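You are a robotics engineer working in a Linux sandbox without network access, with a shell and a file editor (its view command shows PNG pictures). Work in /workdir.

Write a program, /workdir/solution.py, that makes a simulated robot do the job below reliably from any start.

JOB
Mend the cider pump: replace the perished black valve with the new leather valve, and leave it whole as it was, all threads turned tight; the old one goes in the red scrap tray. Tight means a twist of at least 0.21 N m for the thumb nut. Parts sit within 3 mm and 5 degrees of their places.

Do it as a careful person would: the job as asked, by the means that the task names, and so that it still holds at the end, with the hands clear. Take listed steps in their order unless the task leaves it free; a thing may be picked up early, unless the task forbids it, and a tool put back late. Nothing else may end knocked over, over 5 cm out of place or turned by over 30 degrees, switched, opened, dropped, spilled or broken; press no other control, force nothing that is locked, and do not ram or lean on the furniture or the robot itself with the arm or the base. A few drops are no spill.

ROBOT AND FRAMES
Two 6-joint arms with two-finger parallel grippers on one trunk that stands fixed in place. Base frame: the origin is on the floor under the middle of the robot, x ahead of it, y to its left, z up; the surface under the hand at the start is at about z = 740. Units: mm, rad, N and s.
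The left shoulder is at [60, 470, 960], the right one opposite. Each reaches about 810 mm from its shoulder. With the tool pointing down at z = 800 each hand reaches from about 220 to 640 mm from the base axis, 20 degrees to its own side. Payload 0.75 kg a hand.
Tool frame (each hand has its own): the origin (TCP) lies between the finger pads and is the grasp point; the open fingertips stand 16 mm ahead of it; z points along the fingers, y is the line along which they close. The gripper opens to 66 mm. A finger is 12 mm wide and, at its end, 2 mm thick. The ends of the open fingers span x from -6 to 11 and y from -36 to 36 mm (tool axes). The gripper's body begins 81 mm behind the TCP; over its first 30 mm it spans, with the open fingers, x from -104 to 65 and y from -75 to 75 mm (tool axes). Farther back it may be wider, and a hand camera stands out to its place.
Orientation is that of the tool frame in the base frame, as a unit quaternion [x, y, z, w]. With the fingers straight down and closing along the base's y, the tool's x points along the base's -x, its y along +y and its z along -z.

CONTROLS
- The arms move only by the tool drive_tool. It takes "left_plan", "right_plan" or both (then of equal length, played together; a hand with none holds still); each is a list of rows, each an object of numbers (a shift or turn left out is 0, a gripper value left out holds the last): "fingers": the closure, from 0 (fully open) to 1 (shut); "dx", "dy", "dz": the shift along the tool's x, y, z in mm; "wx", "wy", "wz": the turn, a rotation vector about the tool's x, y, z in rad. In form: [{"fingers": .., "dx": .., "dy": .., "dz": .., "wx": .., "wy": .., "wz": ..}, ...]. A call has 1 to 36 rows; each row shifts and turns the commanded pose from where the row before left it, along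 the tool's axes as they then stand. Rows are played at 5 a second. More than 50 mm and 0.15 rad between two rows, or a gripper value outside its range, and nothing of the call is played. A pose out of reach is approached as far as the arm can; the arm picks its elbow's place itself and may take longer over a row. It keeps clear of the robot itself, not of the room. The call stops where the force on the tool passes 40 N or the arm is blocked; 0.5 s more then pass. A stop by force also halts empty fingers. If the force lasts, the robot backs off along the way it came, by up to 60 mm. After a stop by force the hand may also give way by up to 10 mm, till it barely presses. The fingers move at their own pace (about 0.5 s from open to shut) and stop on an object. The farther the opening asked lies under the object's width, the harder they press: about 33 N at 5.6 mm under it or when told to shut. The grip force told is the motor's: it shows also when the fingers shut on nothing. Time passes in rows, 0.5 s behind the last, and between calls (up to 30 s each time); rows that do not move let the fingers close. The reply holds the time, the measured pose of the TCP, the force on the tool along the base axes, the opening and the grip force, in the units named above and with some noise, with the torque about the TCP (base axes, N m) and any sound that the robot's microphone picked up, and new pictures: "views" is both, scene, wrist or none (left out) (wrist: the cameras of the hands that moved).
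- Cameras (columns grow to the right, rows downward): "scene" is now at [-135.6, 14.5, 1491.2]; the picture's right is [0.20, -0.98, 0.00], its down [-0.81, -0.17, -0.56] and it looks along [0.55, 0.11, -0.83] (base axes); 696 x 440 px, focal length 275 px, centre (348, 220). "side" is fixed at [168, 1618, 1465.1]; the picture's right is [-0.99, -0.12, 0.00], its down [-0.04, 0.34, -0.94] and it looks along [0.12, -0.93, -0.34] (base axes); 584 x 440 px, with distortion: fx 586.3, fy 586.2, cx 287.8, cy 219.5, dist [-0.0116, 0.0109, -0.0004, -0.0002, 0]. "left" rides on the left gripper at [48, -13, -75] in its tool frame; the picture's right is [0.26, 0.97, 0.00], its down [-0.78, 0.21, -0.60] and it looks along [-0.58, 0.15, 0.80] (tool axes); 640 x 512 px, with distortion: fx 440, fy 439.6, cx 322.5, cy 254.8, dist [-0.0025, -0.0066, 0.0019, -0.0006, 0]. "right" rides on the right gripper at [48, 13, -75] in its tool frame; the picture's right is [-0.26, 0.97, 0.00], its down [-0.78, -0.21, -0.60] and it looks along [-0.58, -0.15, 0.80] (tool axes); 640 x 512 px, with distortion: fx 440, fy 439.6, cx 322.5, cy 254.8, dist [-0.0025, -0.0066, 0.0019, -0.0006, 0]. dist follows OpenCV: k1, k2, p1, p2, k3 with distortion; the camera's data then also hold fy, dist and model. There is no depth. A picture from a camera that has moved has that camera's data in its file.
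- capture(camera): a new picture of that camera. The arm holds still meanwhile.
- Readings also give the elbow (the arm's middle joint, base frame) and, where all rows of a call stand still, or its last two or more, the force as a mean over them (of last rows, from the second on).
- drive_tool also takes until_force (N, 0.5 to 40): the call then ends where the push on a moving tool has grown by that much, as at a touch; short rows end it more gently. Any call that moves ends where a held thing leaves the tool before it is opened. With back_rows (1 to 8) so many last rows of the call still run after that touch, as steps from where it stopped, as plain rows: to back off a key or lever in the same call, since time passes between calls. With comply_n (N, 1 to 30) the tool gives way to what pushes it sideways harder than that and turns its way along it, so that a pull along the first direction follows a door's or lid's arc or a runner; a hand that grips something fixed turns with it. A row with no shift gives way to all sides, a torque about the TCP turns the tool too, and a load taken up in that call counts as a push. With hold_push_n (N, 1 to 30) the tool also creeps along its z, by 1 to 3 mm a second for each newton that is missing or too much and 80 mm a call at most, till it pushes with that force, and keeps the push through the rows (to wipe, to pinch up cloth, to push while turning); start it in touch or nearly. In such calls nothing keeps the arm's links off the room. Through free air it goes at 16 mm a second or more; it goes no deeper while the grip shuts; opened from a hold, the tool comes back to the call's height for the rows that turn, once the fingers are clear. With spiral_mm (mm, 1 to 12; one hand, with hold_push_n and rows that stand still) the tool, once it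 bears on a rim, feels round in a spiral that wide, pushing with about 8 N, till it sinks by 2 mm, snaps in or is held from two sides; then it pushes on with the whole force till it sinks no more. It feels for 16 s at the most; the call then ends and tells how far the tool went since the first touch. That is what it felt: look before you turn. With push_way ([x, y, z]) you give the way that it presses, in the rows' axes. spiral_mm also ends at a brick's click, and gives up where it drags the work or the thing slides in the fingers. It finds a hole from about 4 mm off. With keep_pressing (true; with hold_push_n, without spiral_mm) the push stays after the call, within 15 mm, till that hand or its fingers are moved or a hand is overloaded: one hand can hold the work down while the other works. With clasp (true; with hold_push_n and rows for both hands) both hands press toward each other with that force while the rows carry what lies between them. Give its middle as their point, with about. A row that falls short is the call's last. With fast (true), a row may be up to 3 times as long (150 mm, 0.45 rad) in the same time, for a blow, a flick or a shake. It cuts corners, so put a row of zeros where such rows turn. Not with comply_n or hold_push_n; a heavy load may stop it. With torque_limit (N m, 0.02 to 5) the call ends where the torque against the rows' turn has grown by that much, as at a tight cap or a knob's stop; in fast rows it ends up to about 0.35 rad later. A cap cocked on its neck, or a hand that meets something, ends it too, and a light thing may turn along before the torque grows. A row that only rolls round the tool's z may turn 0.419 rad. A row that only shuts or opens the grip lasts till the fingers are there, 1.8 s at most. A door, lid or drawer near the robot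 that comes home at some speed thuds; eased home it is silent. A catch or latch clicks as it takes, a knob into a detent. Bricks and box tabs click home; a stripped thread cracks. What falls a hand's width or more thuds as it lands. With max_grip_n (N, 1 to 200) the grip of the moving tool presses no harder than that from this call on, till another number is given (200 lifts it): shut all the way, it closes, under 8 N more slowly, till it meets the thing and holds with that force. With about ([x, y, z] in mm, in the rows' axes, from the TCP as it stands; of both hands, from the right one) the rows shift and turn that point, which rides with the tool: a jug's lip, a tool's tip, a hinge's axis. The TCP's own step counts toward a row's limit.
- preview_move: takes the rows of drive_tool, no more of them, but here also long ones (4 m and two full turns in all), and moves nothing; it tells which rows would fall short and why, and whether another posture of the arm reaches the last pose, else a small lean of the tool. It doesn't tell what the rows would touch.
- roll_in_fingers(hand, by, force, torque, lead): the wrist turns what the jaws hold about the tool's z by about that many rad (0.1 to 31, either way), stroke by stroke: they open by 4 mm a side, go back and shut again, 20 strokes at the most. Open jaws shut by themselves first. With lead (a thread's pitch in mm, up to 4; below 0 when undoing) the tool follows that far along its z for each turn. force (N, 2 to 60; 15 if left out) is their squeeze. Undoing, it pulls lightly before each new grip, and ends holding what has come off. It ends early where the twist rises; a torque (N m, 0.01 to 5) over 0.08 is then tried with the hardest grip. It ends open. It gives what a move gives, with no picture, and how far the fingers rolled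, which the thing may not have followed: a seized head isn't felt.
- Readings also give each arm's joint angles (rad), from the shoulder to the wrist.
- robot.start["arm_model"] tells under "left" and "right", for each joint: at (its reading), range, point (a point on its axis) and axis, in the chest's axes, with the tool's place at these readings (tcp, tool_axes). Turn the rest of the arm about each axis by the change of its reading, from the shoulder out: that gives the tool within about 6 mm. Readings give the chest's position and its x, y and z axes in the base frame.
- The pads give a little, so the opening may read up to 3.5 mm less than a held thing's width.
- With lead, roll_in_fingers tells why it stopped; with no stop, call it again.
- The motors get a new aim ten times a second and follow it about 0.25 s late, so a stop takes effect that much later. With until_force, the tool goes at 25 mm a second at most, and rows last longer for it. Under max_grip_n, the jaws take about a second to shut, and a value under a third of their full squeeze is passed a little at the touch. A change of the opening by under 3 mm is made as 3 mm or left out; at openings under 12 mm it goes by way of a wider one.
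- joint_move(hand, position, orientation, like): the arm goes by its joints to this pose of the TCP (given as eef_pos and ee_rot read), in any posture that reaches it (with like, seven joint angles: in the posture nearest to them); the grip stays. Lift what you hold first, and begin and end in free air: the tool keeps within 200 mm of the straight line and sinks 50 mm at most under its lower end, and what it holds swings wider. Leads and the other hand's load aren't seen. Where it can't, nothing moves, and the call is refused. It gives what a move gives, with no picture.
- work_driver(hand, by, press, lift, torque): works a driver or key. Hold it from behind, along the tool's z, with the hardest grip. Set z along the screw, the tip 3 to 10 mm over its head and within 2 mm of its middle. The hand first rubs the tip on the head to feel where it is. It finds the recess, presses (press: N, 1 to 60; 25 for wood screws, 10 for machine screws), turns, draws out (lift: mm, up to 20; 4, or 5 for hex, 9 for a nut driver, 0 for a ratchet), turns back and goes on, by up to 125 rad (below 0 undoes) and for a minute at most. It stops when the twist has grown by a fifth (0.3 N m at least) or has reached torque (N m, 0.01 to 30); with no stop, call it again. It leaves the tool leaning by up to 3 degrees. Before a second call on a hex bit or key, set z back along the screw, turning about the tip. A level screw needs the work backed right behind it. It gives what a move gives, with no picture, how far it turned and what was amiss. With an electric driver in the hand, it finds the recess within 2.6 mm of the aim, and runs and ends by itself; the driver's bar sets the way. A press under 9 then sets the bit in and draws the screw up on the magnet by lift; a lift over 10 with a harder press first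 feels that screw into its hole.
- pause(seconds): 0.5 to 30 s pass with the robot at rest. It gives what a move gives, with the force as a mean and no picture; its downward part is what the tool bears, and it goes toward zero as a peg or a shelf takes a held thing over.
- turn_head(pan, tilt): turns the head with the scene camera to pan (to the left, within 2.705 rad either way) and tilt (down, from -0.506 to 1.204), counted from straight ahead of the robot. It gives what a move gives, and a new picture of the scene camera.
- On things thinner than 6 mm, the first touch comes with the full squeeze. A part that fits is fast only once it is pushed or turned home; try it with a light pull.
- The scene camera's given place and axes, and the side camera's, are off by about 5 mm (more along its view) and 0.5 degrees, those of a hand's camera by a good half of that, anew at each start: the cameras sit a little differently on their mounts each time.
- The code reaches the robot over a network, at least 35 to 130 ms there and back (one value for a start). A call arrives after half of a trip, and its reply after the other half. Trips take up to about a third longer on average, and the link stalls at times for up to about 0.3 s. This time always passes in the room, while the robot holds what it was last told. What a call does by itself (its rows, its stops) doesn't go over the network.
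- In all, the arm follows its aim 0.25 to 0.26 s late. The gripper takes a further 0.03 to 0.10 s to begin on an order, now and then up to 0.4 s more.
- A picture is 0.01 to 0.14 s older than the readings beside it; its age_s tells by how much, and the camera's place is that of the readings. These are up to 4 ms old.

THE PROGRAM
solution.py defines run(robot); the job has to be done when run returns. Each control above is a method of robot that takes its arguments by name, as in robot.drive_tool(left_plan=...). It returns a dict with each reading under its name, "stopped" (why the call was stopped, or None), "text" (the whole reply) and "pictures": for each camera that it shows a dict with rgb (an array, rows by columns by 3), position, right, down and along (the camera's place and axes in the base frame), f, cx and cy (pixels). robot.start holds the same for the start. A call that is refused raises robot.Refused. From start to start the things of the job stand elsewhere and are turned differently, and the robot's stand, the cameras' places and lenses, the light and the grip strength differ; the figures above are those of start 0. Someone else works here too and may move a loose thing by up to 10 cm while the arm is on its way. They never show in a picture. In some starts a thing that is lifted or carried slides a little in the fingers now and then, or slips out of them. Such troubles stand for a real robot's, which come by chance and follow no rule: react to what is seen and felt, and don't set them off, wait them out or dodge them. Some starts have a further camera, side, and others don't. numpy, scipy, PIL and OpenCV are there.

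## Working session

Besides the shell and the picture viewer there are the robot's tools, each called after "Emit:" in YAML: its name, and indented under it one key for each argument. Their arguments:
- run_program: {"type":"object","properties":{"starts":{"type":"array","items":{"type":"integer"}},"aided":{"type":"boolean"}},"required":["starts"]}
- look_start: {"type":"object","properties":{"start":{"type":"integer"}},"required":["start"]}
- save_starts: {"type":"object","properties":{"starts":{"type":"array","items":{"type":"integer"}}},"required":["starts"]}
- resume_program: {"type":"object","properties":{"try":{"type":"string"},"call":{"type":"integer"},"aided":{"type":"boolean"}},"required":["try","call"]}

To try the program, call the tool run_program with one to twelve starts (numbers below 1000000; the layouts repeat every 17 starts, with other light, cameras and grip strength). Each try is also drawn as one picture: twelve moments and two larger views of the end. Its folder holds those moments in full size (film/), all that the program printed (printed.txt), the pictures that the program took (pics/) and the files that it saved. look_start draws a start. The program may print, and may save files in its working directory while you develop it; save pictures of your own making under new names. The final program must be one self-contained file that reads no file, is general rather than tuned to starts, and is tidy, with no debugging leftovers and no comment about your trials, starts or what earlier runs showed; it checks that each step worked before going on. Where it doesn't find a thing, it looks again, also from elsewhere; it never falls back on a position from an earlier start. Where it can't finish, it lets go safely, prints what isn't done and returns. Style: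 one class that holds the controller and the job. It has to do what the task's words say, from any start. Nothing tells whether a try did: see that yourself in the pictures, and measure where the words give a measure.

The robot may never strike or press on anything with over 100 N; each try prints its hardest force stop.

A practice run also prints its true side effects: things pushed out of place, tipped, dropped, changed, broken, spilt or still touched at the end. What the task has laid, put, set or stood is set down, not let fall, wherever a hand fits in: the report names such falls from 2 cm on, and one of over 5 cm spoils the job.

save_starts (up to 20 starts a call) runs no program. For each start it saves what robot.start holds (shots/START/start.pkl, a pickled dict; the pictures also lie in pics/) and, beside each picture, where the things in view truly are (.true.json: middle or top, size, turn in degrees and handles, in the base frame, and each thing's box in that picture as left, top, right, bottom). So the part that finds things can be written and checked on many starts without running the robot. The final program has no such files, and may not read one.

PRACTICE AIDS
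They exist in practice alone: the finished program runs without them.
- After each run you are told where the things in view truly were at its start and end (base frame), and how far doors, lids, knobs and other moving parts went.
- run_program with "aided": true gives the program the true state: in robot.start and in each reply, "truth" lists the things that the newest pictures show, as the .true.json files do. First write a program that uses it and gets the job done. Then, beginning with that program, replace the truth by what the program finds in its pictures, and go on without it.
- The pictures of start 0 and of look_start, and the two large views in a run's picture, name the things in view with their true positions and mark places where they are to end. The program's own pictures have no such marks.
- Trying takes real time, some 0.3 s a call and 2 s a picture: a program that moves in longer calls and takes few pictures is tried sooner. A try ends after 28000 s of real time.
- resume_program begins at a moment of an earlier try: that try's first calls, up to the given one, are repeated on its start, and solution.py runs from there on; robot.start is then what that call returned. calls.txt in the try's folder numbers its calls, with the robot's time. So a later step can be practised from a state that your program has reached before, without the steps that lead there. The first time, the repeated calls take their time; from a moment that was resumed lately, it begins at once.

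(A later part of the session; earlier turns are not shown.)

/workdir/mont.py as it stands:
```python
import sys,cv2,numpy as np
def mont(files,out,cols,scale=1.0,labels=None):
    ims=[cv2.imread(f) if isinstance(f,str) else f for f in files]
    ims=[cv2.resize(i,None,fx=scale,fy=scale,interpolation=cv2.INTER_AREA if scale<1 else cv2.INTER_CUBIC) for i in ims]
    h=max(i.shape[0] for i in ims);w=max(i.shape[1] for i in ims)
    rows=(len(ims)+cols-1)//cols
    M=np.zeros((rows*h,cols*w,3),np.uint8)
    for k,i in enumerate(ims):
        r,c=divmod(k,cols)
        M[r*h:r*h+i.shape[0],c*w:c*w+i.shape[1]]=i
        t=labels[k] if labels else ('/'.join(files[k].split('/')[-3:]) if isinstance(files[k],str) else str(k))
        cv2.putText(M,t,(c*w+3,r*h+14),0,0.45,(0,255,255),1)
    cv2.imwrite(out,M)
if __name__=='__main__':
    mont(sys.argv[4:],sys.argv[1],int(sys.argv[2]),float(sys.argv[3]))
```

```bash
cd /workdir; ls runs/004_start9 runs/004_start9/pics | tr '\n' ' '; cat runs/004_start9/printed.txt | head -20;  python3 mont.py v/m1.png 4 0.75 $(ls runs/004_start9/pics/*_right.png | tail -n +2) runs/004_start9/film/11*.png
```

```text
runs/004_start9: calls.txt film film.png log.pkl pics printed.txt solution.py  runs/004_start9/pics: 000_left.json 000_left.png 000_right.json 000_right.png 000_scene.json 000_scene.png 000_side.json 000_side.png 001_left.json 001_left.png 001_right.json 001_right.png 002_left.json 002_left.png 002_right.json 002_right.png 003_left.json 003_left.png 003_right.json 003_right.png 004_left.json 004_left.png 004_right.json 004_right.png 006_left.json 006_left.png 006_right.json 006_right.png 010_right.json 010_right.png 012_right.json 012_right.png 014_right.json 014_right.png 017_right.json 017_right.png 019_right.json 019_right.png 50.0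 50.0
32.9 32.9
17.0 17.0
0.0 0.0
65.9 65.9
left goal [ 250.   40. 1020.] err [33.1 42.6 10.3] [ 0.46 -0.34  1.83] None [-2.8, 15.8, -0.6] 9.8 65.9
right goal [ 250. -230. 1130.] err [ 1.5 -1.7  0.9] [ 0.25 -0.14 -0.32] None [3.5, 2.9, 2.6] 13.4 65.9
left goal [ 250.   40. 1020.] err [19.  33.   7.2] [ 0.64 -0.26  0.2 ] None [-0.2, -1.5, 3.0] 15.8 65.9
left goal [ 250.   40. 1020.] err [19.1 32.8  6.9] [ 0.49 -0.32  0.12] None [-0.2, -1.3, 1.5] 18.2 65.9
left goal [ 250.   40. 1020.] err [19.4 32.6  6. ] [ 0.43 -0.44 -0.2 ] None [0.9, -2.0, 1.8] 22.8 65.9
left goal [ 250.   40. 1020.] err [19.3 32.7  5.8] [ 0.49 -0.32 -0.04] None [1.0, -0.4, 0.5] 25.2 65.9
taken
every row is in reach
```

View /workdir/v/m1.png

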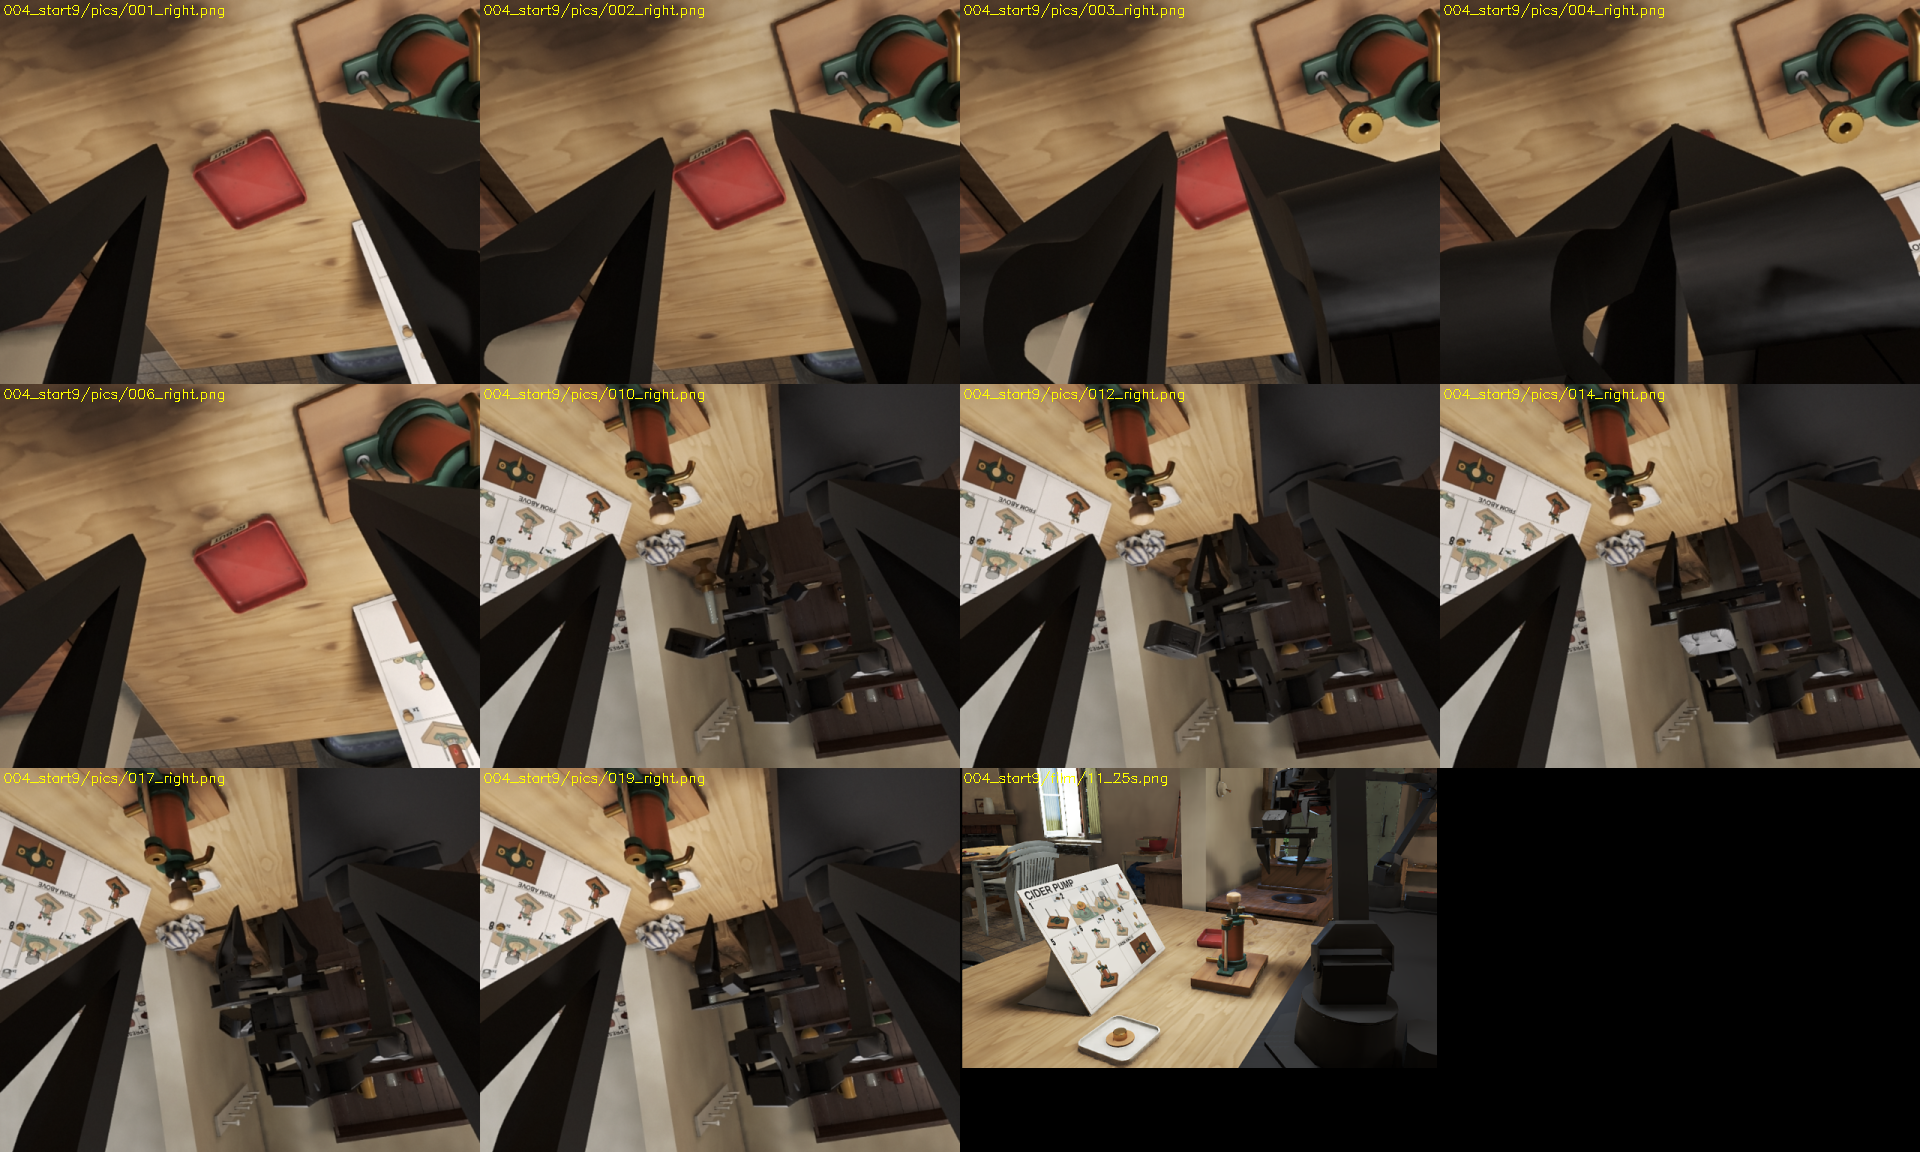

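```bash
cd /workdir; cat > t1.py <<'E'
import cv2,numpy as np,pickle
from mont import mont
outs=[]
for h in ('left','right'):
    base=cv2.imread(f'shots/9/pics/000_{h}.png'); base=(255*(base/255.)**0.5).astype(np.uint8)
    for i in range(17):
        im=cv2.imread(f'shots/{i}/pics/000_{h}.png')
        m=(cv2.GaussianBlur(im,(0,0),1).max(2)<62).astype(np.uint8)
        cs,_=cv2.findContours(m,cv2.RETR_LIST,cv2.CHAIN_APPROX_NONE)
        cs=[c for c in cs if cv2.contourArea(c)>8000]
        cv2.drawContours(base,cs,-1,tuple(int(x) for x in np.random.randint(0,255,3)),1)
    outs.append(base)
mont(outs,'v/m1.png',2,1.5)
E
python3 t1.py
```

```text
(no output)
```

View /workdir/v/m1.png

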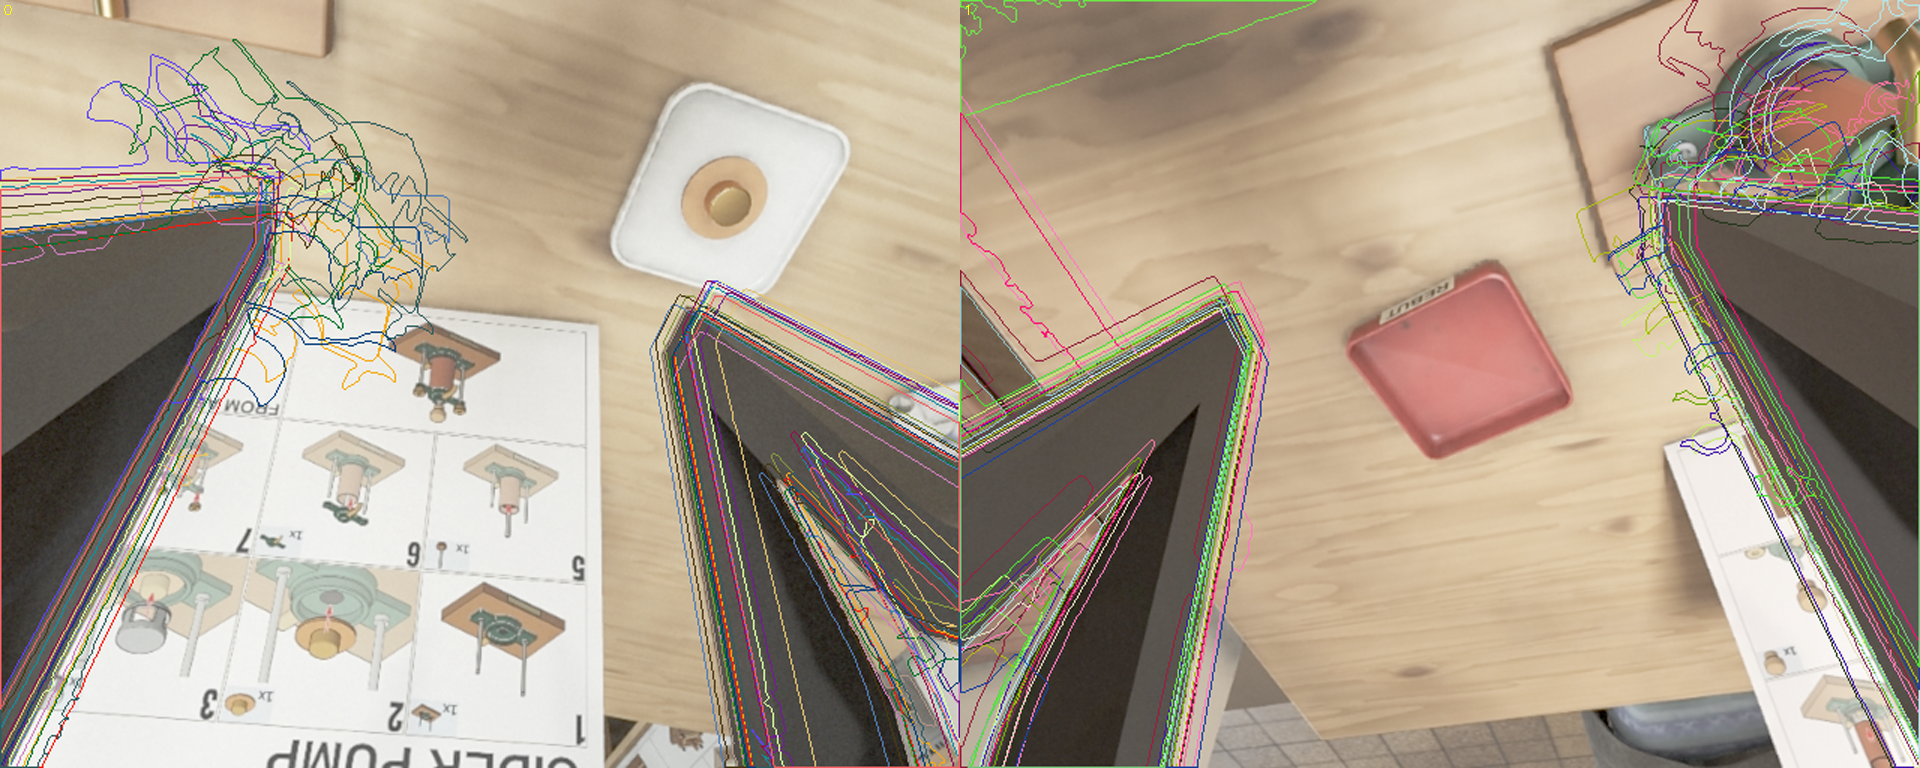

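```bash
cd /workdir; cat > t2.py <<'E'
import cv2,numpy as np,pickle
from scipy.spatial.transform import Rotation as Rot
from scipy.optimize import least_squares
from mont import mont
def load(r,h):
    p=r['pictures'][h]
    K=np.array([[p['f'],0,p['cx']],[0,p['fy'],p['cy']],[0,0,1]])
    im=cv2.undistort(p['rgb'],K,np.array(p['dist']))
    Rt=Rot.from_quat(r[h+'_ee_rot']).as_matrix(); pt=np.array(r[h+'_eef_pos'])
    Rc=np.array([p['right'],p['down'],p['along']]).T
    return dict(im=im,K=K,Rc=Rt.T@Rc,pc=Rt.T@(p['position']-pt),w=r[h+'_width'],h=h)
D=[]
for i in range(17):
    s=pickle.load(open(f'shots/{i}/start.pkl','rb'))
    for h in ('left','right'):
        d=load(s,h); d['id']=(i,h); D.append(d)
for h in ('left','right'):
    print(h,np.mean([d['pc'] for d in D if d['h']==h],0),np.std([d['pc'] for d in D if d['h']==h],0))
    R=Rot.from_matrix([d['Rc'] for d in D if d['h']==h]); print(R.mean().as_matrix().round(4), np.degrees((R*R.mean().inv()).as_rotvec()).std(0))
nom={h:(np.mean([d['pc'] for d in D if d['h']==h],0),Rot.from_matrix([d['Rc'] for d in D if d['h']==h]).mean().as_matrix()) for h in ('left','right')}
log=pickle.load(open('runs/004_start9/log.pkl','rb'))
for r in (log[0],log[1],log[2],log[4]):
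    for h in ('left','right'):
        d=load(r,h); d['id']=(9,h); D.append(d)
ids=sorted(set(d['id'] for d in D))
def proj(d,c,P):
    p,R=nom[d['h']]; R=Rot.from_rotvec(c[3:]).as_matrix()@R
    X=(P-p-c[:3])@R
    return X[:,:2]/X[:,2:]*[d['K'][0,0],d['K'][1,1]]+d['K'][:2,2]
# model: inner A(x,y,z),A2(x,y @-50); tip B(x,y,z); outer C2(x,y @-30) from B2
m0=np.array([-6,0,15,-15,0, 5,1,15, 16,20, 0.,0.])
def segs(m,w,s,h):
    A=m[0:3];A2=np.array([m[3],m[4],-50]);B=m[5:8];C=np.array([m[8],m[9],-30])
    near=(s<0)==(h=='left')
    B1=B+np.array([0,m[10],m[11]])*near
    f=lambda P:np.array([P[0],s*(w/2+P[1]),P[2]])
    return [(f(A2),f(A)),(f(A),f(B)),(f(B1),f(C))]
def samples(m,d):
    P=[];T=[]
    for s in (-1,1):
        for k,(a,b) in enumerate(segs(m,d['w'],s,d['h'])):
            t=np.linspace(*((0.1,0.95,30),(0.2,0.8,10),(0.06,0.7,25))[k][:2],(30,10,25)[k])[:,None]
            P.append(a+t*(b-a));T.append(np.tile((b-a)*s,(len(t),1)))
    return np.vstack(P),np.vstack(T)
def meas(d,c,m,r):
    P,T=samples(m,d); x=proj(d,c,P); t=proj(d,c,P+T*1e-3)-x; t/=np.linalg.norm(t,axis=1)[:,None]
    n=np.c_[-t[:,1],t[:,0]]*-1
    k=np.arange(-r-4,r+4.1,0.5)
    g=d.setdefault('g',cv2.GaussianBlur(d['im'].astype(np.float32),(0,0),0.8).max(2))
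    q=(x[:,None]+k[None,:,None]*n[:,None]).astype(np.float32)
    v=cv2.remap(g,q[...,0],q[...,1],cv2.INTER_LINEAR,borderMode=cv2.BORDER_REPLICATE)
    gr=np.zeros_like(v);gr[:,2:-2]=v[:,4:]-v[:,:-4]
    ins=np.roll(v,8,1)
    sc=gr*(ins<60); sc[:,:8]=0; sc[:,-8:]=0
    j=sc.argmax(1);i=np.arange(len(j));j=np.clip(j,1,len(k)-2)
    a,b,cc=gr[i,j-1],gr[i,j],gr[i,j+1]
    off=k[j]+0.5*np.clip(0.5*(a-cc)/(a-2*b+cc-1e-6),-1,1)
    ok=(sc[i,j]>15)&(x[:,0]>8)&(x[:,0]<632)&(x[:,1]<504)
    return x+off[:,None]*n,n,ok,x
if __name__=='__main__':
    # hand init from start 9 left
    d=[d for d in D if d['id']==(9,'left')][0]
    def r0(z):
        m=z[:12];c=z[12:]
        S1=segs(m,d['w'],1,'left');S0=segs(m,d['w'],-1,'left')
        p=lambda P:proj(d,c,np.array([P]))[0]
        def ln(S,q):
            a,b=p(S[0]),p(S[1]);t=(b-a)/np.linalg.norm(b-a);return [t[0]*(q[1]-a[1])-t[1]*(q[0]-a[0])]
        return np.r_[p(S1[1][0])-[443,237],p(S1[1][1])-[462,204],p(S0[1][0])-[182,170],p(S0[1][1])-[183,136],ln(S1[0],[500,512]),ln(S0[0],[0,490]),ln(S1[2],[640,300]),ln(S0[2],[0,155]),(m-m0)/2,c[:3]/2,c[3:]/0.005]
    z=least_squares(r0,np.r_[m0,np.zeros(6)]).x; m=z[:12]; print(z.round(2))
    C={i:np.zeros(6) for i in ids}; C[(9,'left')]=z[12:]
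    def camfit(i,r):
        M=[(d,meas(d,C[i],m,r)) for d in D if d['id']==i]
        def f(c): return np.concatenate([(((proj(d,c,samples(m,d)[0])-q)*n).sum(1))[ok] for d,(q,n,ok,x) in M]+[c[:3]/2,c[3:]/0.005])
        C[i]=least_squares(f,C[i],loss='cauchy',f_scale=max(1,r/5),x_scale=[1,1,1,.01,.01,.01]).x
    for r in (35,25,12,6):
        for i in ids: camfit(i,r)
    for r in (10,6,3):
        M=[meas(d,C[d['id']],m,r) for d in D]
        def f(z):
            mm=z[:12];cs=z[12:].reshape(-1,6)
            e=[(((proj(d,cs[ids.index(d['id'])],samples(mm,d)[0])-q)*n).sum(1))[ok] for d,(q,n,ok,x) in zip(D,M)]
            e=np.concatenate(e); e=np.sign(e)*np.sqrt(np.log1p((e/0.7)**2))*0.7
            return np.r_[e,(cs[:,:3]/1.7).ravel(),(cs[:,3:]/0.004).ravel(),(mm-m0)/10]
        z=least_squares(f,np.r_[m,np.concatenate([C[i] for i in ids])],x_scale='jac',max_nfev=8).x
        m=z[:12]
        for k,i in enumerate(ids): C[i]=z[12+6*k:18+6*k]
        print(r,m.round(2),np.sqrt(np.mean(f(z)**2)))
    cs=np.array([C[i] for i in ids]); print(cs.mean(0).round(3),cs.std(0).round(4))
    pickle.dump((m,C,nom),open('fing.pkl','wb'))
    ims=[]
    for d in [D[k] for k in (0,1,12,34,36,38)]:
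        im=(255*(d['im'][...,::-1]/255.)**0.6).astype(np.uint8).copy()
        q,n,ok,x=meas(d,C[d['id']],m,3)
        for p,o in zip(x,ok): cv2.circle(im,tuple(int(v*16) for v in p),16,(0,255,0) if o else (0,0,255),-1,cv2.LINE_AA,4)
        ims.append(im)
    mont(ims,'v/m1.png',3,0.9)
E
time python3 t2.py
```

```text
left [ 48.04312443 -12.79428563 -74.49350952] [0.41799445 0.4734802  0.21474397]
[[ 2.566e-01 -7.755e-01 -5.768e-01]
 [ 9.665e-01  2.060e-01  1.531e-01]
 [ 1.000e-04 -5.968e-01  8.024e-01]] [0.06560717 0.058324   0.05843045]
right [ 48.26843285  12.625757   -74.67896675] [0.6372525  0.51700273 0.12655721]
[[-2.563e-01 -7.758e-01 -5.766e-01]
 [ 9.666e-01 -2.056e-01 -1.531e-01]
 [ 3.000e-04 -5.966e-01  8.025e-01]] [0.04817597 0.06538129 0.06325012]
[-2.560e+00 -1.660e+00  1.569e+01 -2.126e+01  4.180e+00  7.060e+00
 -1.870e+00  1.382e+01  1.699e+01  1.895e+01 -3.540e+00 -5.410e+00
 -2.300e-01  1.860e+00  1.460e+00  1.000e-02 -0.000e+00  0.000e+00]
10 [ -1.88  -0.15  15.4  -25.41   6.37   7.79   0.37  16.38  17.14  21.16
   3.85  -0.81] 0.44940298380452975
6 [-2.070e+00 -7.000e-02  1.631e+01 -2.615e+01  6.650e+00  8.160e+00
  1.000e-02  1.647e+01  1.707e+01  2.216e+01  1.810e+00 -8.400e-01] 0.3451318770105257
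3 [-2.070e+00 -7.000e-02  1.634e+01 -2.615e+01  6.650e+00  8.140e+00
  2.000e-02  1.652e+01  1.705e+01  2.230e+01  1.360e+00 -4.600e-01] 0.31568633143021313
[ 0.003 -0.449 -0.011 -0.    -0.    -0.001] [2.9649e+00 1.3960e+00 3.2902e+00 2.6000e-03 1.7000e-03 2.4000e-03]
real	0m27.713s
user	0m31.499s
sys	0m0.592s
```

View /workdir/v/m1.png

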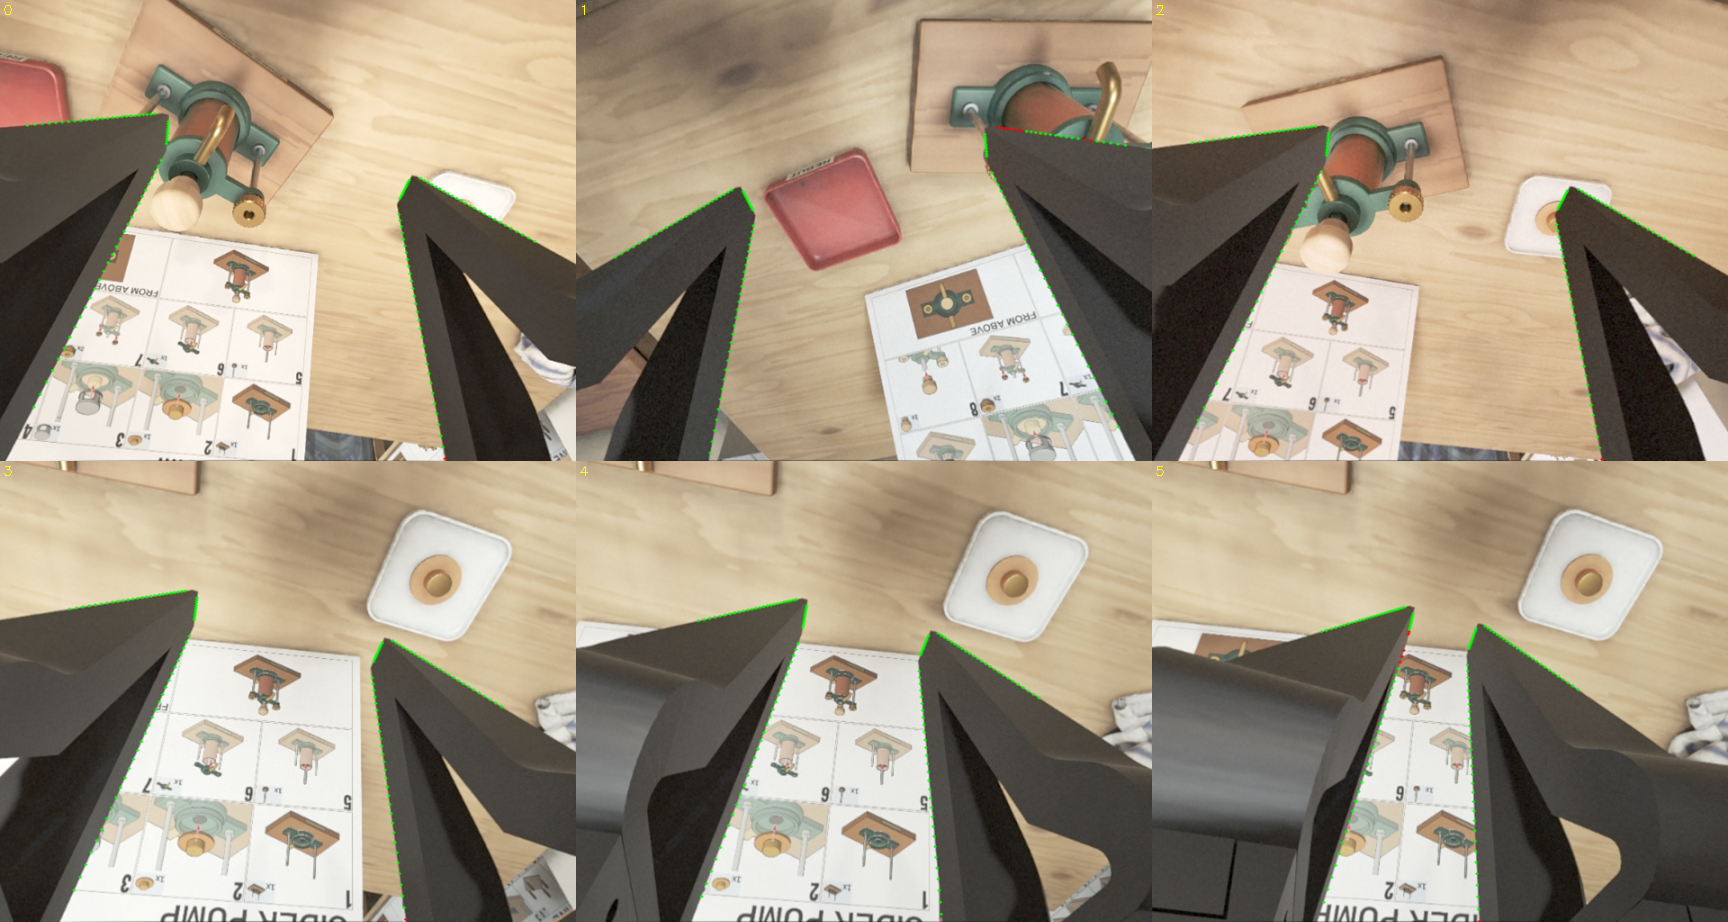

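```bash
cd /workdir; python3 -c "
import cv2,numpy as np
from mont import mont
def c(f,x,y,w,h): 
    im=cv2.rotate(cv2.imread(f)[y:y+h,x:x+w],cv2.ROTATE_180); return (255*(im/255.)**0.7).astype(np.uint8)
a='runs/002_start0/pics/';b='runs/003_start0/pics/'
ims=[c(a+'041_left.png',130,20,320,330),c(a+'043_left.png',70,182,320,330),c(b+'014_right.png',300,160,320,330),c(b+'011_right.png',200,110,320,330),c(b+'019_right.png',250,50,320,330),c(b+'012_right.png',170,0,320,350)]
mont(ims,'v/m1.png',3,2)
"
```

```text
(no output)
```

View /workdir/v/m1.png

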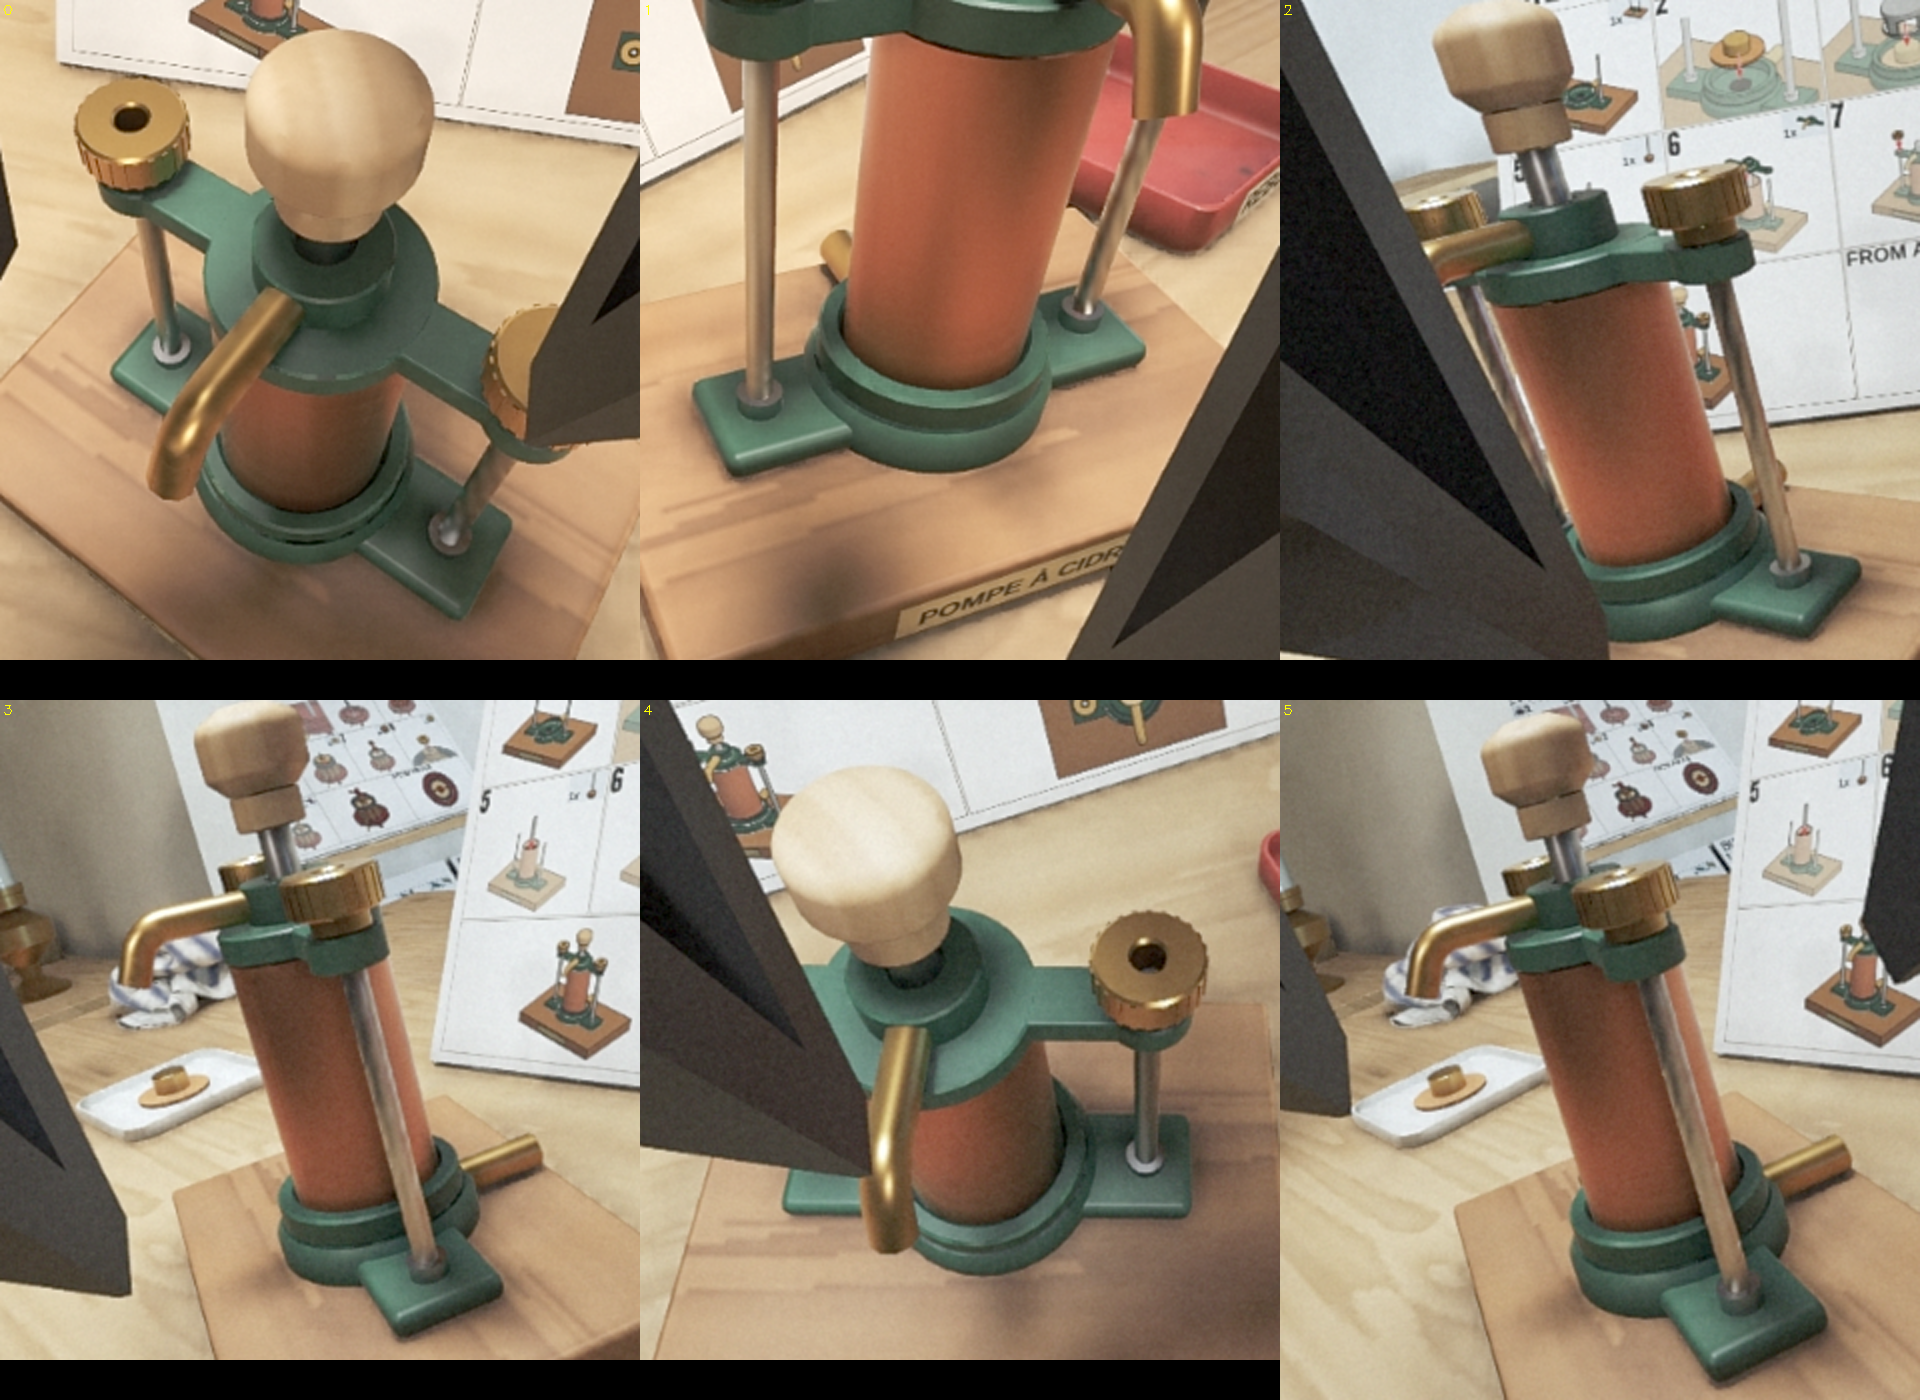

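```bash
mkdir -p /workdir/src; cd /workdir; cat > src/a_geom.py <<'E'
from types import SimpleNamespace as Record

import cv2
import numpy as np
from scipy.optimize import least_squares
from scipy.spatial.transform import Rotation

# ---------------------------------------------------------------- geometry

TABLE = 740.0
UP = np.array([0.0, 0.0, 1.0])


def turn(vector):
    return Rotation.from_rotvec(np.array(vector, float)).as_matrix()


def turn_of(matrix):
    return Rotation.from_matrix(matrix[:3, :3]).as_rotvec()


def frame(position=(0, 0, 0), rotation=None):
    pose = np.eye(4)
    pose[:3, 3] = position
    if rotation is not None:
        pose[:3, :3] = rotation
    return pose


def inverse(pose):
    return frame(-pose[:3, :3].T @ pose[:3, 3], pose[:3, :3].T)


def apply(pose, points):
    return np.asarray(points, float) @ pose[:3, :3].T + pose[:3, 3]


def unit(vector):
    vector = np.asarray(vector, float)
    return vector / (np.linalg.norm(vector, axis=-1, keepdims=True) + 1e-12)


def wrap(angle):
    return (angle + np.pi) % (2 * np.pi) - np.pi


def heading(vector):
    return float(np.arctan2(vector[1], vector[0]))


def level(angle):
    return np.array([np.cos(angle), np.sin(angle), 0.0])


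def aligning(a, b):
    """The least rotation that takes direction a to direction b."""
    axis = np.cross(unit(a), unit(b))
    return turn(unit(axis) * np.arctan2(np.linalg.norm(axis), unit(a) @ unit(b)))


def nudged(pose, step, pivot):
    """The pose shifted by step[:3] and turned by step[3:] about the pivot, in the outer axes."""
    rotation = turn(step[3:])
    return frame(pivot + step[:3] + rotation @ (pose[:3, 3] - pivot), rotation @ pose[:3, :3])


def standing(x, y, z, yaw=0.0):
    return frame((x, y, z), turn(UP * yaw))

E
cat > src/b_solid.py <<'E'

# ---------------------------------------------------------------- solids and their outlines

def round_solid(stuff, radius, low, high, x=0.0, y=0.0, top=None, bore=0.0, rims='lh'):
    """An upright cylinder, cone or tube; rims names those of its low and high rims that show."""
    return Record(stuff=stuff, place=frame((x, y, low)), half=None, radius=radius, bore=bore,
                  top=radius if top is None else top, length=high - low, rims=rims)


def pipe(stuff, radius, start, end):
    way = np.subtract(end, start)
    return Record(stuff=stuff, place=frame(start, aligning(UP, way)), half=None, radius=radius,
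                  bore=0.0, top=radius, length=np.linalg.norm(way), rims='')


def block(stuff, length, width, low, high, x=0.0):
    return Record(stuff=stuff, place=frame((x, 0, (low + high) / 2)),
                  half=np.array([length, width, high - low]) / 2)


def entry(solid, origin, rays):
    """Where each ray origin + t * ray enters the solid (t; inf where it misses)."""
    back = inverse(solid.place)
    o, d = apply(back, origin), rays @ back[:3, :3].T + 1e-9
    if solid.half is not None:
        a, b = (-solid.half - o) / d, (solid.half - o) / d
        near, far = np.minimum(a, b).max(1), np.maximum(a, b).min(1)
        return np.where((near < far) & (near > 0), near, np.inf)

    def crossing(radius, slope):
        r = radius + slope * o[2]
        qa = d[:, 0] ** 2 + d[:, 1] ** 2 - (slope * d[:, 2]) ** 2
        qb = o[0] * d[:, 0] + o[1] * d[:, 1] - slope * r * d[:, 2]
        square = qb ** 2 - qa * (o[0] ** 2 + o[1] ** 2 - r ** 2)
        root = np.sqrt(np.where(square > 0, square, np.nan))
        return (-qb - root) / qa, (-qb + root) / qa

    slope = (solid.top - solid.radius) / solid.length
    a, b = -o[2] / d[:, 2], (solid.length - o[2]) / d[:, 2]
    near, far = np.minimum(a, b), np.maximum(a, b)
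    at = o + near[:, None] * d
    across = np.hypot(at[:, 0], at[:, 1])
    first = np.where((across <= solid.radius + slope * at[:, 2]) & (across >= solid.bore), near, np.inf)
    walls = [crossing(solid.radius, slope)[0]] + ([crossing(solid.bore, 0.0)[1]] if solid.bore else [])
    for wall in walls:
        first = np.where((wall > near) & (wall < far) & (wall < first), wall, first)
    return np.where(first > 0, first, np.inf)


def cast(scene, origin, rays):
    """The nearest hit of each ray among (solids, pose) pairs, and the stuff that it is made of."""
    depth, stuff = np.full(len(rays), np.inf), np.zeros(len(rays), int)
    for solids, pose in scene:
        back = inverse(pose)
        o, d = apply(back, origin), rays @ back[:3, :3].T
        for solid in solids:
            t = entry(solid, o, d)
            stuff = np.where(t < depth, solid.stuff, stuff)
            depth = np.minimum(t, depth)
    return depth, stuff


def outline(solids, eye, spacing):
    """Points and tangents along the rims, edges and silhouettes of solids as seen from the eye."""
    points, tangents = [], []
    for solid in solids:
        lines, rings = [], []
        if solid.half is not None:
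            for axis in range(3):
                for signs in ((1, 1), (1, -1), (-1, 1), (-1, -1)):
                    corner = np.roll((1,) + signs, axis) * solid.half
                    lines.append((corner, corner * np.roll((-1, 1, 1), axis)))
        else:
            o = apply(inverse(solid.place), eye)
            slope = (solid.top - solid.radius) / solid.length
            cosine = (solid.radius + slope * o[2]) / (np.hypot(o[0], o[1]) + 1e-9)
            if abs(cosine) < 1:
                for side in (-1, 1):
                    out = level(heading(o) + side * np.arccos(cosine))
                    lines.append((out * solid.radius, out * solid.top + UP * solid.length))
            if 'l' in solid.rims:
                rings.append((solid.radius, 0.0))
            if 'h' in solid.rims:
                rings.append((solid.top, solid.length))
            if solid.bore and 'b' in solid.rims:
                rings.append((solid.bore, solid.length))
        local = [np.zeros((0, 6))]
        for a, b in lines:
            count = int(round(np.linalg.norm(b - a) / spacing))
            along = (np.arange(count)[:, None] + 0.5) / max(count, 1)
            local.append(np.hstack([a + along * (b - a), np.tile(unit(b - a), (count, 1))]))
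        for radius, z in rings:
            angle = np.linspace(0, 2 * np.pi, max(10, int(2 * np.pi * radius / spacing)), endpoint=False)
            c, s = np.cos(angle), np.sin(angle)
            local.append(np.column_stack([radius * c, radius * s, z + 0 * c, -s, c, 0 * c]))
        local = np.vstack(local)
        points.append(apply(solid.place, local[:, :3]))
        tangents.append(local[:, 3:] @ solid.place[:3, :3].T)
    return np.vstack(points), np.vstack(tangents)

E
cat > t3.py <<'E'
import pickle,json,glob,sys
exec(open('src/a_geom.py').read());exec(open('src/b_solid.py').read())
from mont import mont
WOOD,GREEN,COPPER,BRASS,STEEL,BEECH=1,2,3,4,5,6
PAR=dict(bh=22.,pl=152.,pw=40.,ph=31.,r1=38.,z1=42.,r2=36.,z2=52.,ri=31.,cr=7.,cz=36.,rr=4.,hr=29.,h0=146.,h1=156.,er=12.,aw=18.,a0=146.,a1=155.,br=17.,bz=168.,nz=162.,nr=8.,nw=14.,nh=4.,pr=6.,gr=12.,g1=196.,g2=202.,g3=220.,g4=16.,sr=5.5,sz=164.,s1=-45.,s1z=162.,s2=-58.,s2z=155.,s3=-60.,s3z=143.,ir=7.,iz=33.,iv=72.,e0=145.,bar=28.)
def model(p):
    p=Record(**p)
    S=[block(WOOD,220,150,0,p.bh),block(GREEN,p.pl,p.pw,p.bh,p.ph),round_solid(GREEN,p.r1,p.bh,p.z1),round_solid(GREEN,p.r2,p.z1,p.z2,bore=p.ri,rims='hb'),
       round_solid(COPPER,p.bar,46,146,rims=''),round_solid(GREEN,p.hr,p.h0,p.h1),block(GREEN,116,p.aw,p.a0,p.a1),round_solid(GREEN,p.br,p.h1,p.bz,rims='h'),
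       round_solid(STEEL,p.pr,p.bz,186,rims=''),round_solid(BEECH,p.gr,186,p.g1,rims='l'),round_solid(BEECH,p.gr,p.g1,p.g2,top=18,rims='h'),round_solid(BEECH,18,p.g2,p.g3,rims=''),round_solid(BEECH,18,p.g3,224,top=p.g4,rims='h'),
       pipe(BRASS,p.sr,(0,-15,p.sz),(0,p.s1,p.s1z)),pipe(BRASS,p.sr,(0,p.s1,p.s1z),(0,p.s2,p.s2z)),pipe(BRASS,p.sr,(0,p.s2,p.s2z),(0,p.s3,p.s3z)),pipe(BRASS,p.ir,(0,30,p.iz),(0,p.iv,p.iz))]
    for x in (-58,58):
        S+=[round_solid(STEEL,p.cr,p.ph,p.cz,x),round_solid(STEEL,p.rr,p.cz,163,x,rims=''),round_solid(GREEN,p.er,p.e0,p.h1,x),round_solid(BRASS,p.nr,156,p.nz,x,rims=''),round_solid(BRASS,p.nw,p.nz,174,x,bore=p.nh,rims='lhb')]
    return S
def loadpic(f):
    p=json.load(open(f[:-4]+'.json')); rgb=cv2.imread(f)[...,::-1]
    K=np.array([[p['f'],0,p['cx']],[0,p['fy'],p['cy']],[0,0,1]])
    im=cv2.undistort(rgb,K,np.array(p['dist']))
    R=Rotation.from_matrix(np.array([p['right'],p['down'],p['along']]).T).as_matrix()
    return Record(im=im,K=K,T=frame(p['position'],R),f=f,g=cv2.GaussianBlur(np.sqrt(im.astype(np.float32))*16,(0,0),0.7))
def proj(v,M,P):
    X=apply(M,P); return X[:,:2]/X[:,2:]*[v.K[0,0],v.K[1,1]]+v.K[:2,2]
def vis(v,M,S,sp=2.5):
    eye=inverse(M)[:3,3]; P,T=outline(S,eye,sp)
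    d,_=cast([(S,np.eye(4))],eye,P-eye); ok=d>1-1.5/np.linalg.norm(P-eye,axis=1)
    x=proj(v,M,P); ok&=(x[:,0]>5)&(x[:,0]<635)&(x[:,1]>5)&(x[:,1]<507)
    xi=np.clip(x,0,[639,511]).astype(int); ok&=v.mask[xi[:,1],xi[:,0]]==0
    return P,T,ok
def fmask(v):
    g=cv2.GaussianBlur(v.im,(0,0),1.5).astype(int); m=((g.max(2)<60)&(g.max(2)-g.min(2)<14)).astype(np.uint8)
    m=cv2.morphologyEx(m,cv2.MORPH_OPEN,np.ones((9,9)));n,l,s,_=cv2.connectedComponentsWithStats(m)
    m=np.isin(l,[i for i in range(1,n) if s[i,4]>8000]).astype(np.uint8); v.mask=cv2.dilate(m,np.ones((11,11)))
def meas(v,M,P,T,r):
    x=proj(v,M,P);t=unit(proj(v,M,P+T*.1)-x);n=np.c_[-t[:,1],t[:,0]]
    k=np.arange(-r-2,r+2.1,0.5); val=0
    for s in (-1.5,0,1.5):
        q=(x[:,None]+k[None,:,None]*n[:,None]+s*t[:,None]).astype(np.float32)
        val=val+cv2.remap(v.g,q[...,0],q[...,1],cv2.INTER_LINEAR,borderMode=cv2.BORDER_REPLICATE)/3
    g=np.linalg.norm(val[:,2:]-val[:,:-2],axis=2);k=k[1:-1]
    pk=(g[:,1:-1]>=g[:,2:])&(g[:,1:-1]>g[:,:-2])
    sc=np.minimum(g[:,1:-1],25)*pk*np.exp(-0.5*(k[1:-1]/(0.7*r))**2)
    j=sc.argmax(1)+1;i=np.arange(len(j));a,b,c=g[i,j-1],g[i,j],g[i,j+1]
    off=k[j]+0.5*np.clip(0.5*(a-c)/(a-2*b+c-1e-6),-1,1)
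    return x+off[:,None]*n,n,np.clip(b/15,0,1)*(sc.max(1)>0)*(b>4)
def refine(v,M,S,rs=(12,10,8,6,5,4,3,3)):
    for r in rs:
        P,T,ok=vis(v,M,S);P,T=P[ok],T[ok];q,n,w=meas(v,M,P,T,r);piv=apply(M,[0,0,80])
        z=least_squares(lambda z:((proj(v,nudged(M,z,piv),P)-q)*n).sum(1)*w,np.zeros(6),loss='cauchy',f_scale=max(.7,r/4),x_scale=[1,1,1,.01,.01,.01],max_nfev=6).x
        M=nudged(M,z,piv)
    e=((proj(v,M,P)-q)*n).sum(1)
    return M,np.mean(w*(abs(e)<1.5))
def draw(v,M,S,sc=2,sp=1.5):
    im=cv2.resize((255*(v.im[...,::-1]/255.)**0.7).astype(np.uint8),None,fx=sc,fy=sc,interpolation=cv2.INTER_CUBIC)
    P,T,ok=vis(v,M,S,sp);x=proj(v,M,P[ok])
    for p in (x+0.5)*sc-0.5: cv2.circle(im,tuple(int(c*16) for c in p),14,(255,0,255),-1,cv2.LINE_AA,4)
    return im,x*sc
if __name__=='__main__':
    a='runs/002_start0/pics/';b='runs/003_start0/pics/'
    F=[a+'041_left.png',a+'043_left.png',b+'014_right.png',b+'011_right.png',b+'019_right.png',b+'012_right.png',b+'016_right.png',b+'015_right.png']
    S=model(PAR); W=standing(391,52,740,np.radians(-109)); V=[];rng=np.random.default_rng(0)
    for f in F:
        v=loadpic(f);fmask(v);M0=inverse(v.T)@W
        P,T,ok=vis(v,M0,S);P,T=P[ok],T[ok];x=proj(v,M0,P);t=unit(proj(v,M0,P+T*.1)-x);n=np.c_[-t[:,1],t[:,0]]
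        g=cv2.GaussianBlur(v.g,(0,0),2);gx=cv2.Sobel(g,-1,1,0)/8;gy=cv2.Sobel(g,-1,0,1)/8
        c=[]
        for dx in range(-60,61,4):
            for dy in range(-60,61,4):
                xi=np.clip(x+[dx,dy],0,[639,511]).astype(int)
                c.append((np.mean(np.minimum(np.linalg.norm(gx[xi[:,1],xi[:,0]]*n[:,:1]+gy[xi[:,1],xi[:,0]]*n[:,1:],axis=1),6)*(v.mask[xi[:,1],xi[:,0]]==0)),dx,dy))
        c.sort(reverse=True)
        res=[refine(v,frame((0,0,0),turn([-dy/440,dx/440,0]))@M0,S) for _,dx,dy in c[:6]]
        v.M,s=max(res,key=lambda r:r[1]);V.append(v)
        E=W@inverse(v.M)@inverse(v.T)
        print(f,round(s,2),np.degrees(turn_of(E)).round(1),((W@inverse(v.M))[:3,3]-v.T[:3,3]).round(1))
    pickle.dump(V,open('V.pkl','wb'))
    mont([draw(v,v.M,S,1)[0] for v in V[:6]],'v/m1.png',3,1)
E
time python3 t3.py
```

```text
runs/002_start0/pics/041_left.png 0.66 [-1.2  0.7  0.9] [-2.6 -0.6  7.4]
runs/002_start0/pics/043_left.png 0.7 [-0.2  0.9  1.8] [-4.5 -1.   9.5]
runs/003_start0/pics/014_right.png 0.7 [ 1.5  4.1 -6.1] [-3.8 -3.5  6.9]
runs/003_start0/pics/011_right.png 0.66 [ 1.8  4.3 -5.6] [-5.6 -9.4  2.8]
runs/003_start0/pics/019_right.png 0.66 [ 0.8  3.  -3.5] [4.7 0.2 8.1]
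runs/003_start0/pics/012_right.png 0.67 [ 1.5  5.2 -5.2] [-2.1 -5.9  6.5]
runs/003_start0/pics/016_right.png 0.59 [ 2.5  3.4 -4.7] [6.5 2.7 6. ]
runs/003_start0/pics/015_right.png 0.55 [ 1.9  3.2 -5. ] [-0.2  3.1  8.6]
real	0m7.029s
user	0m6.949s
sys	0m0.216s
```

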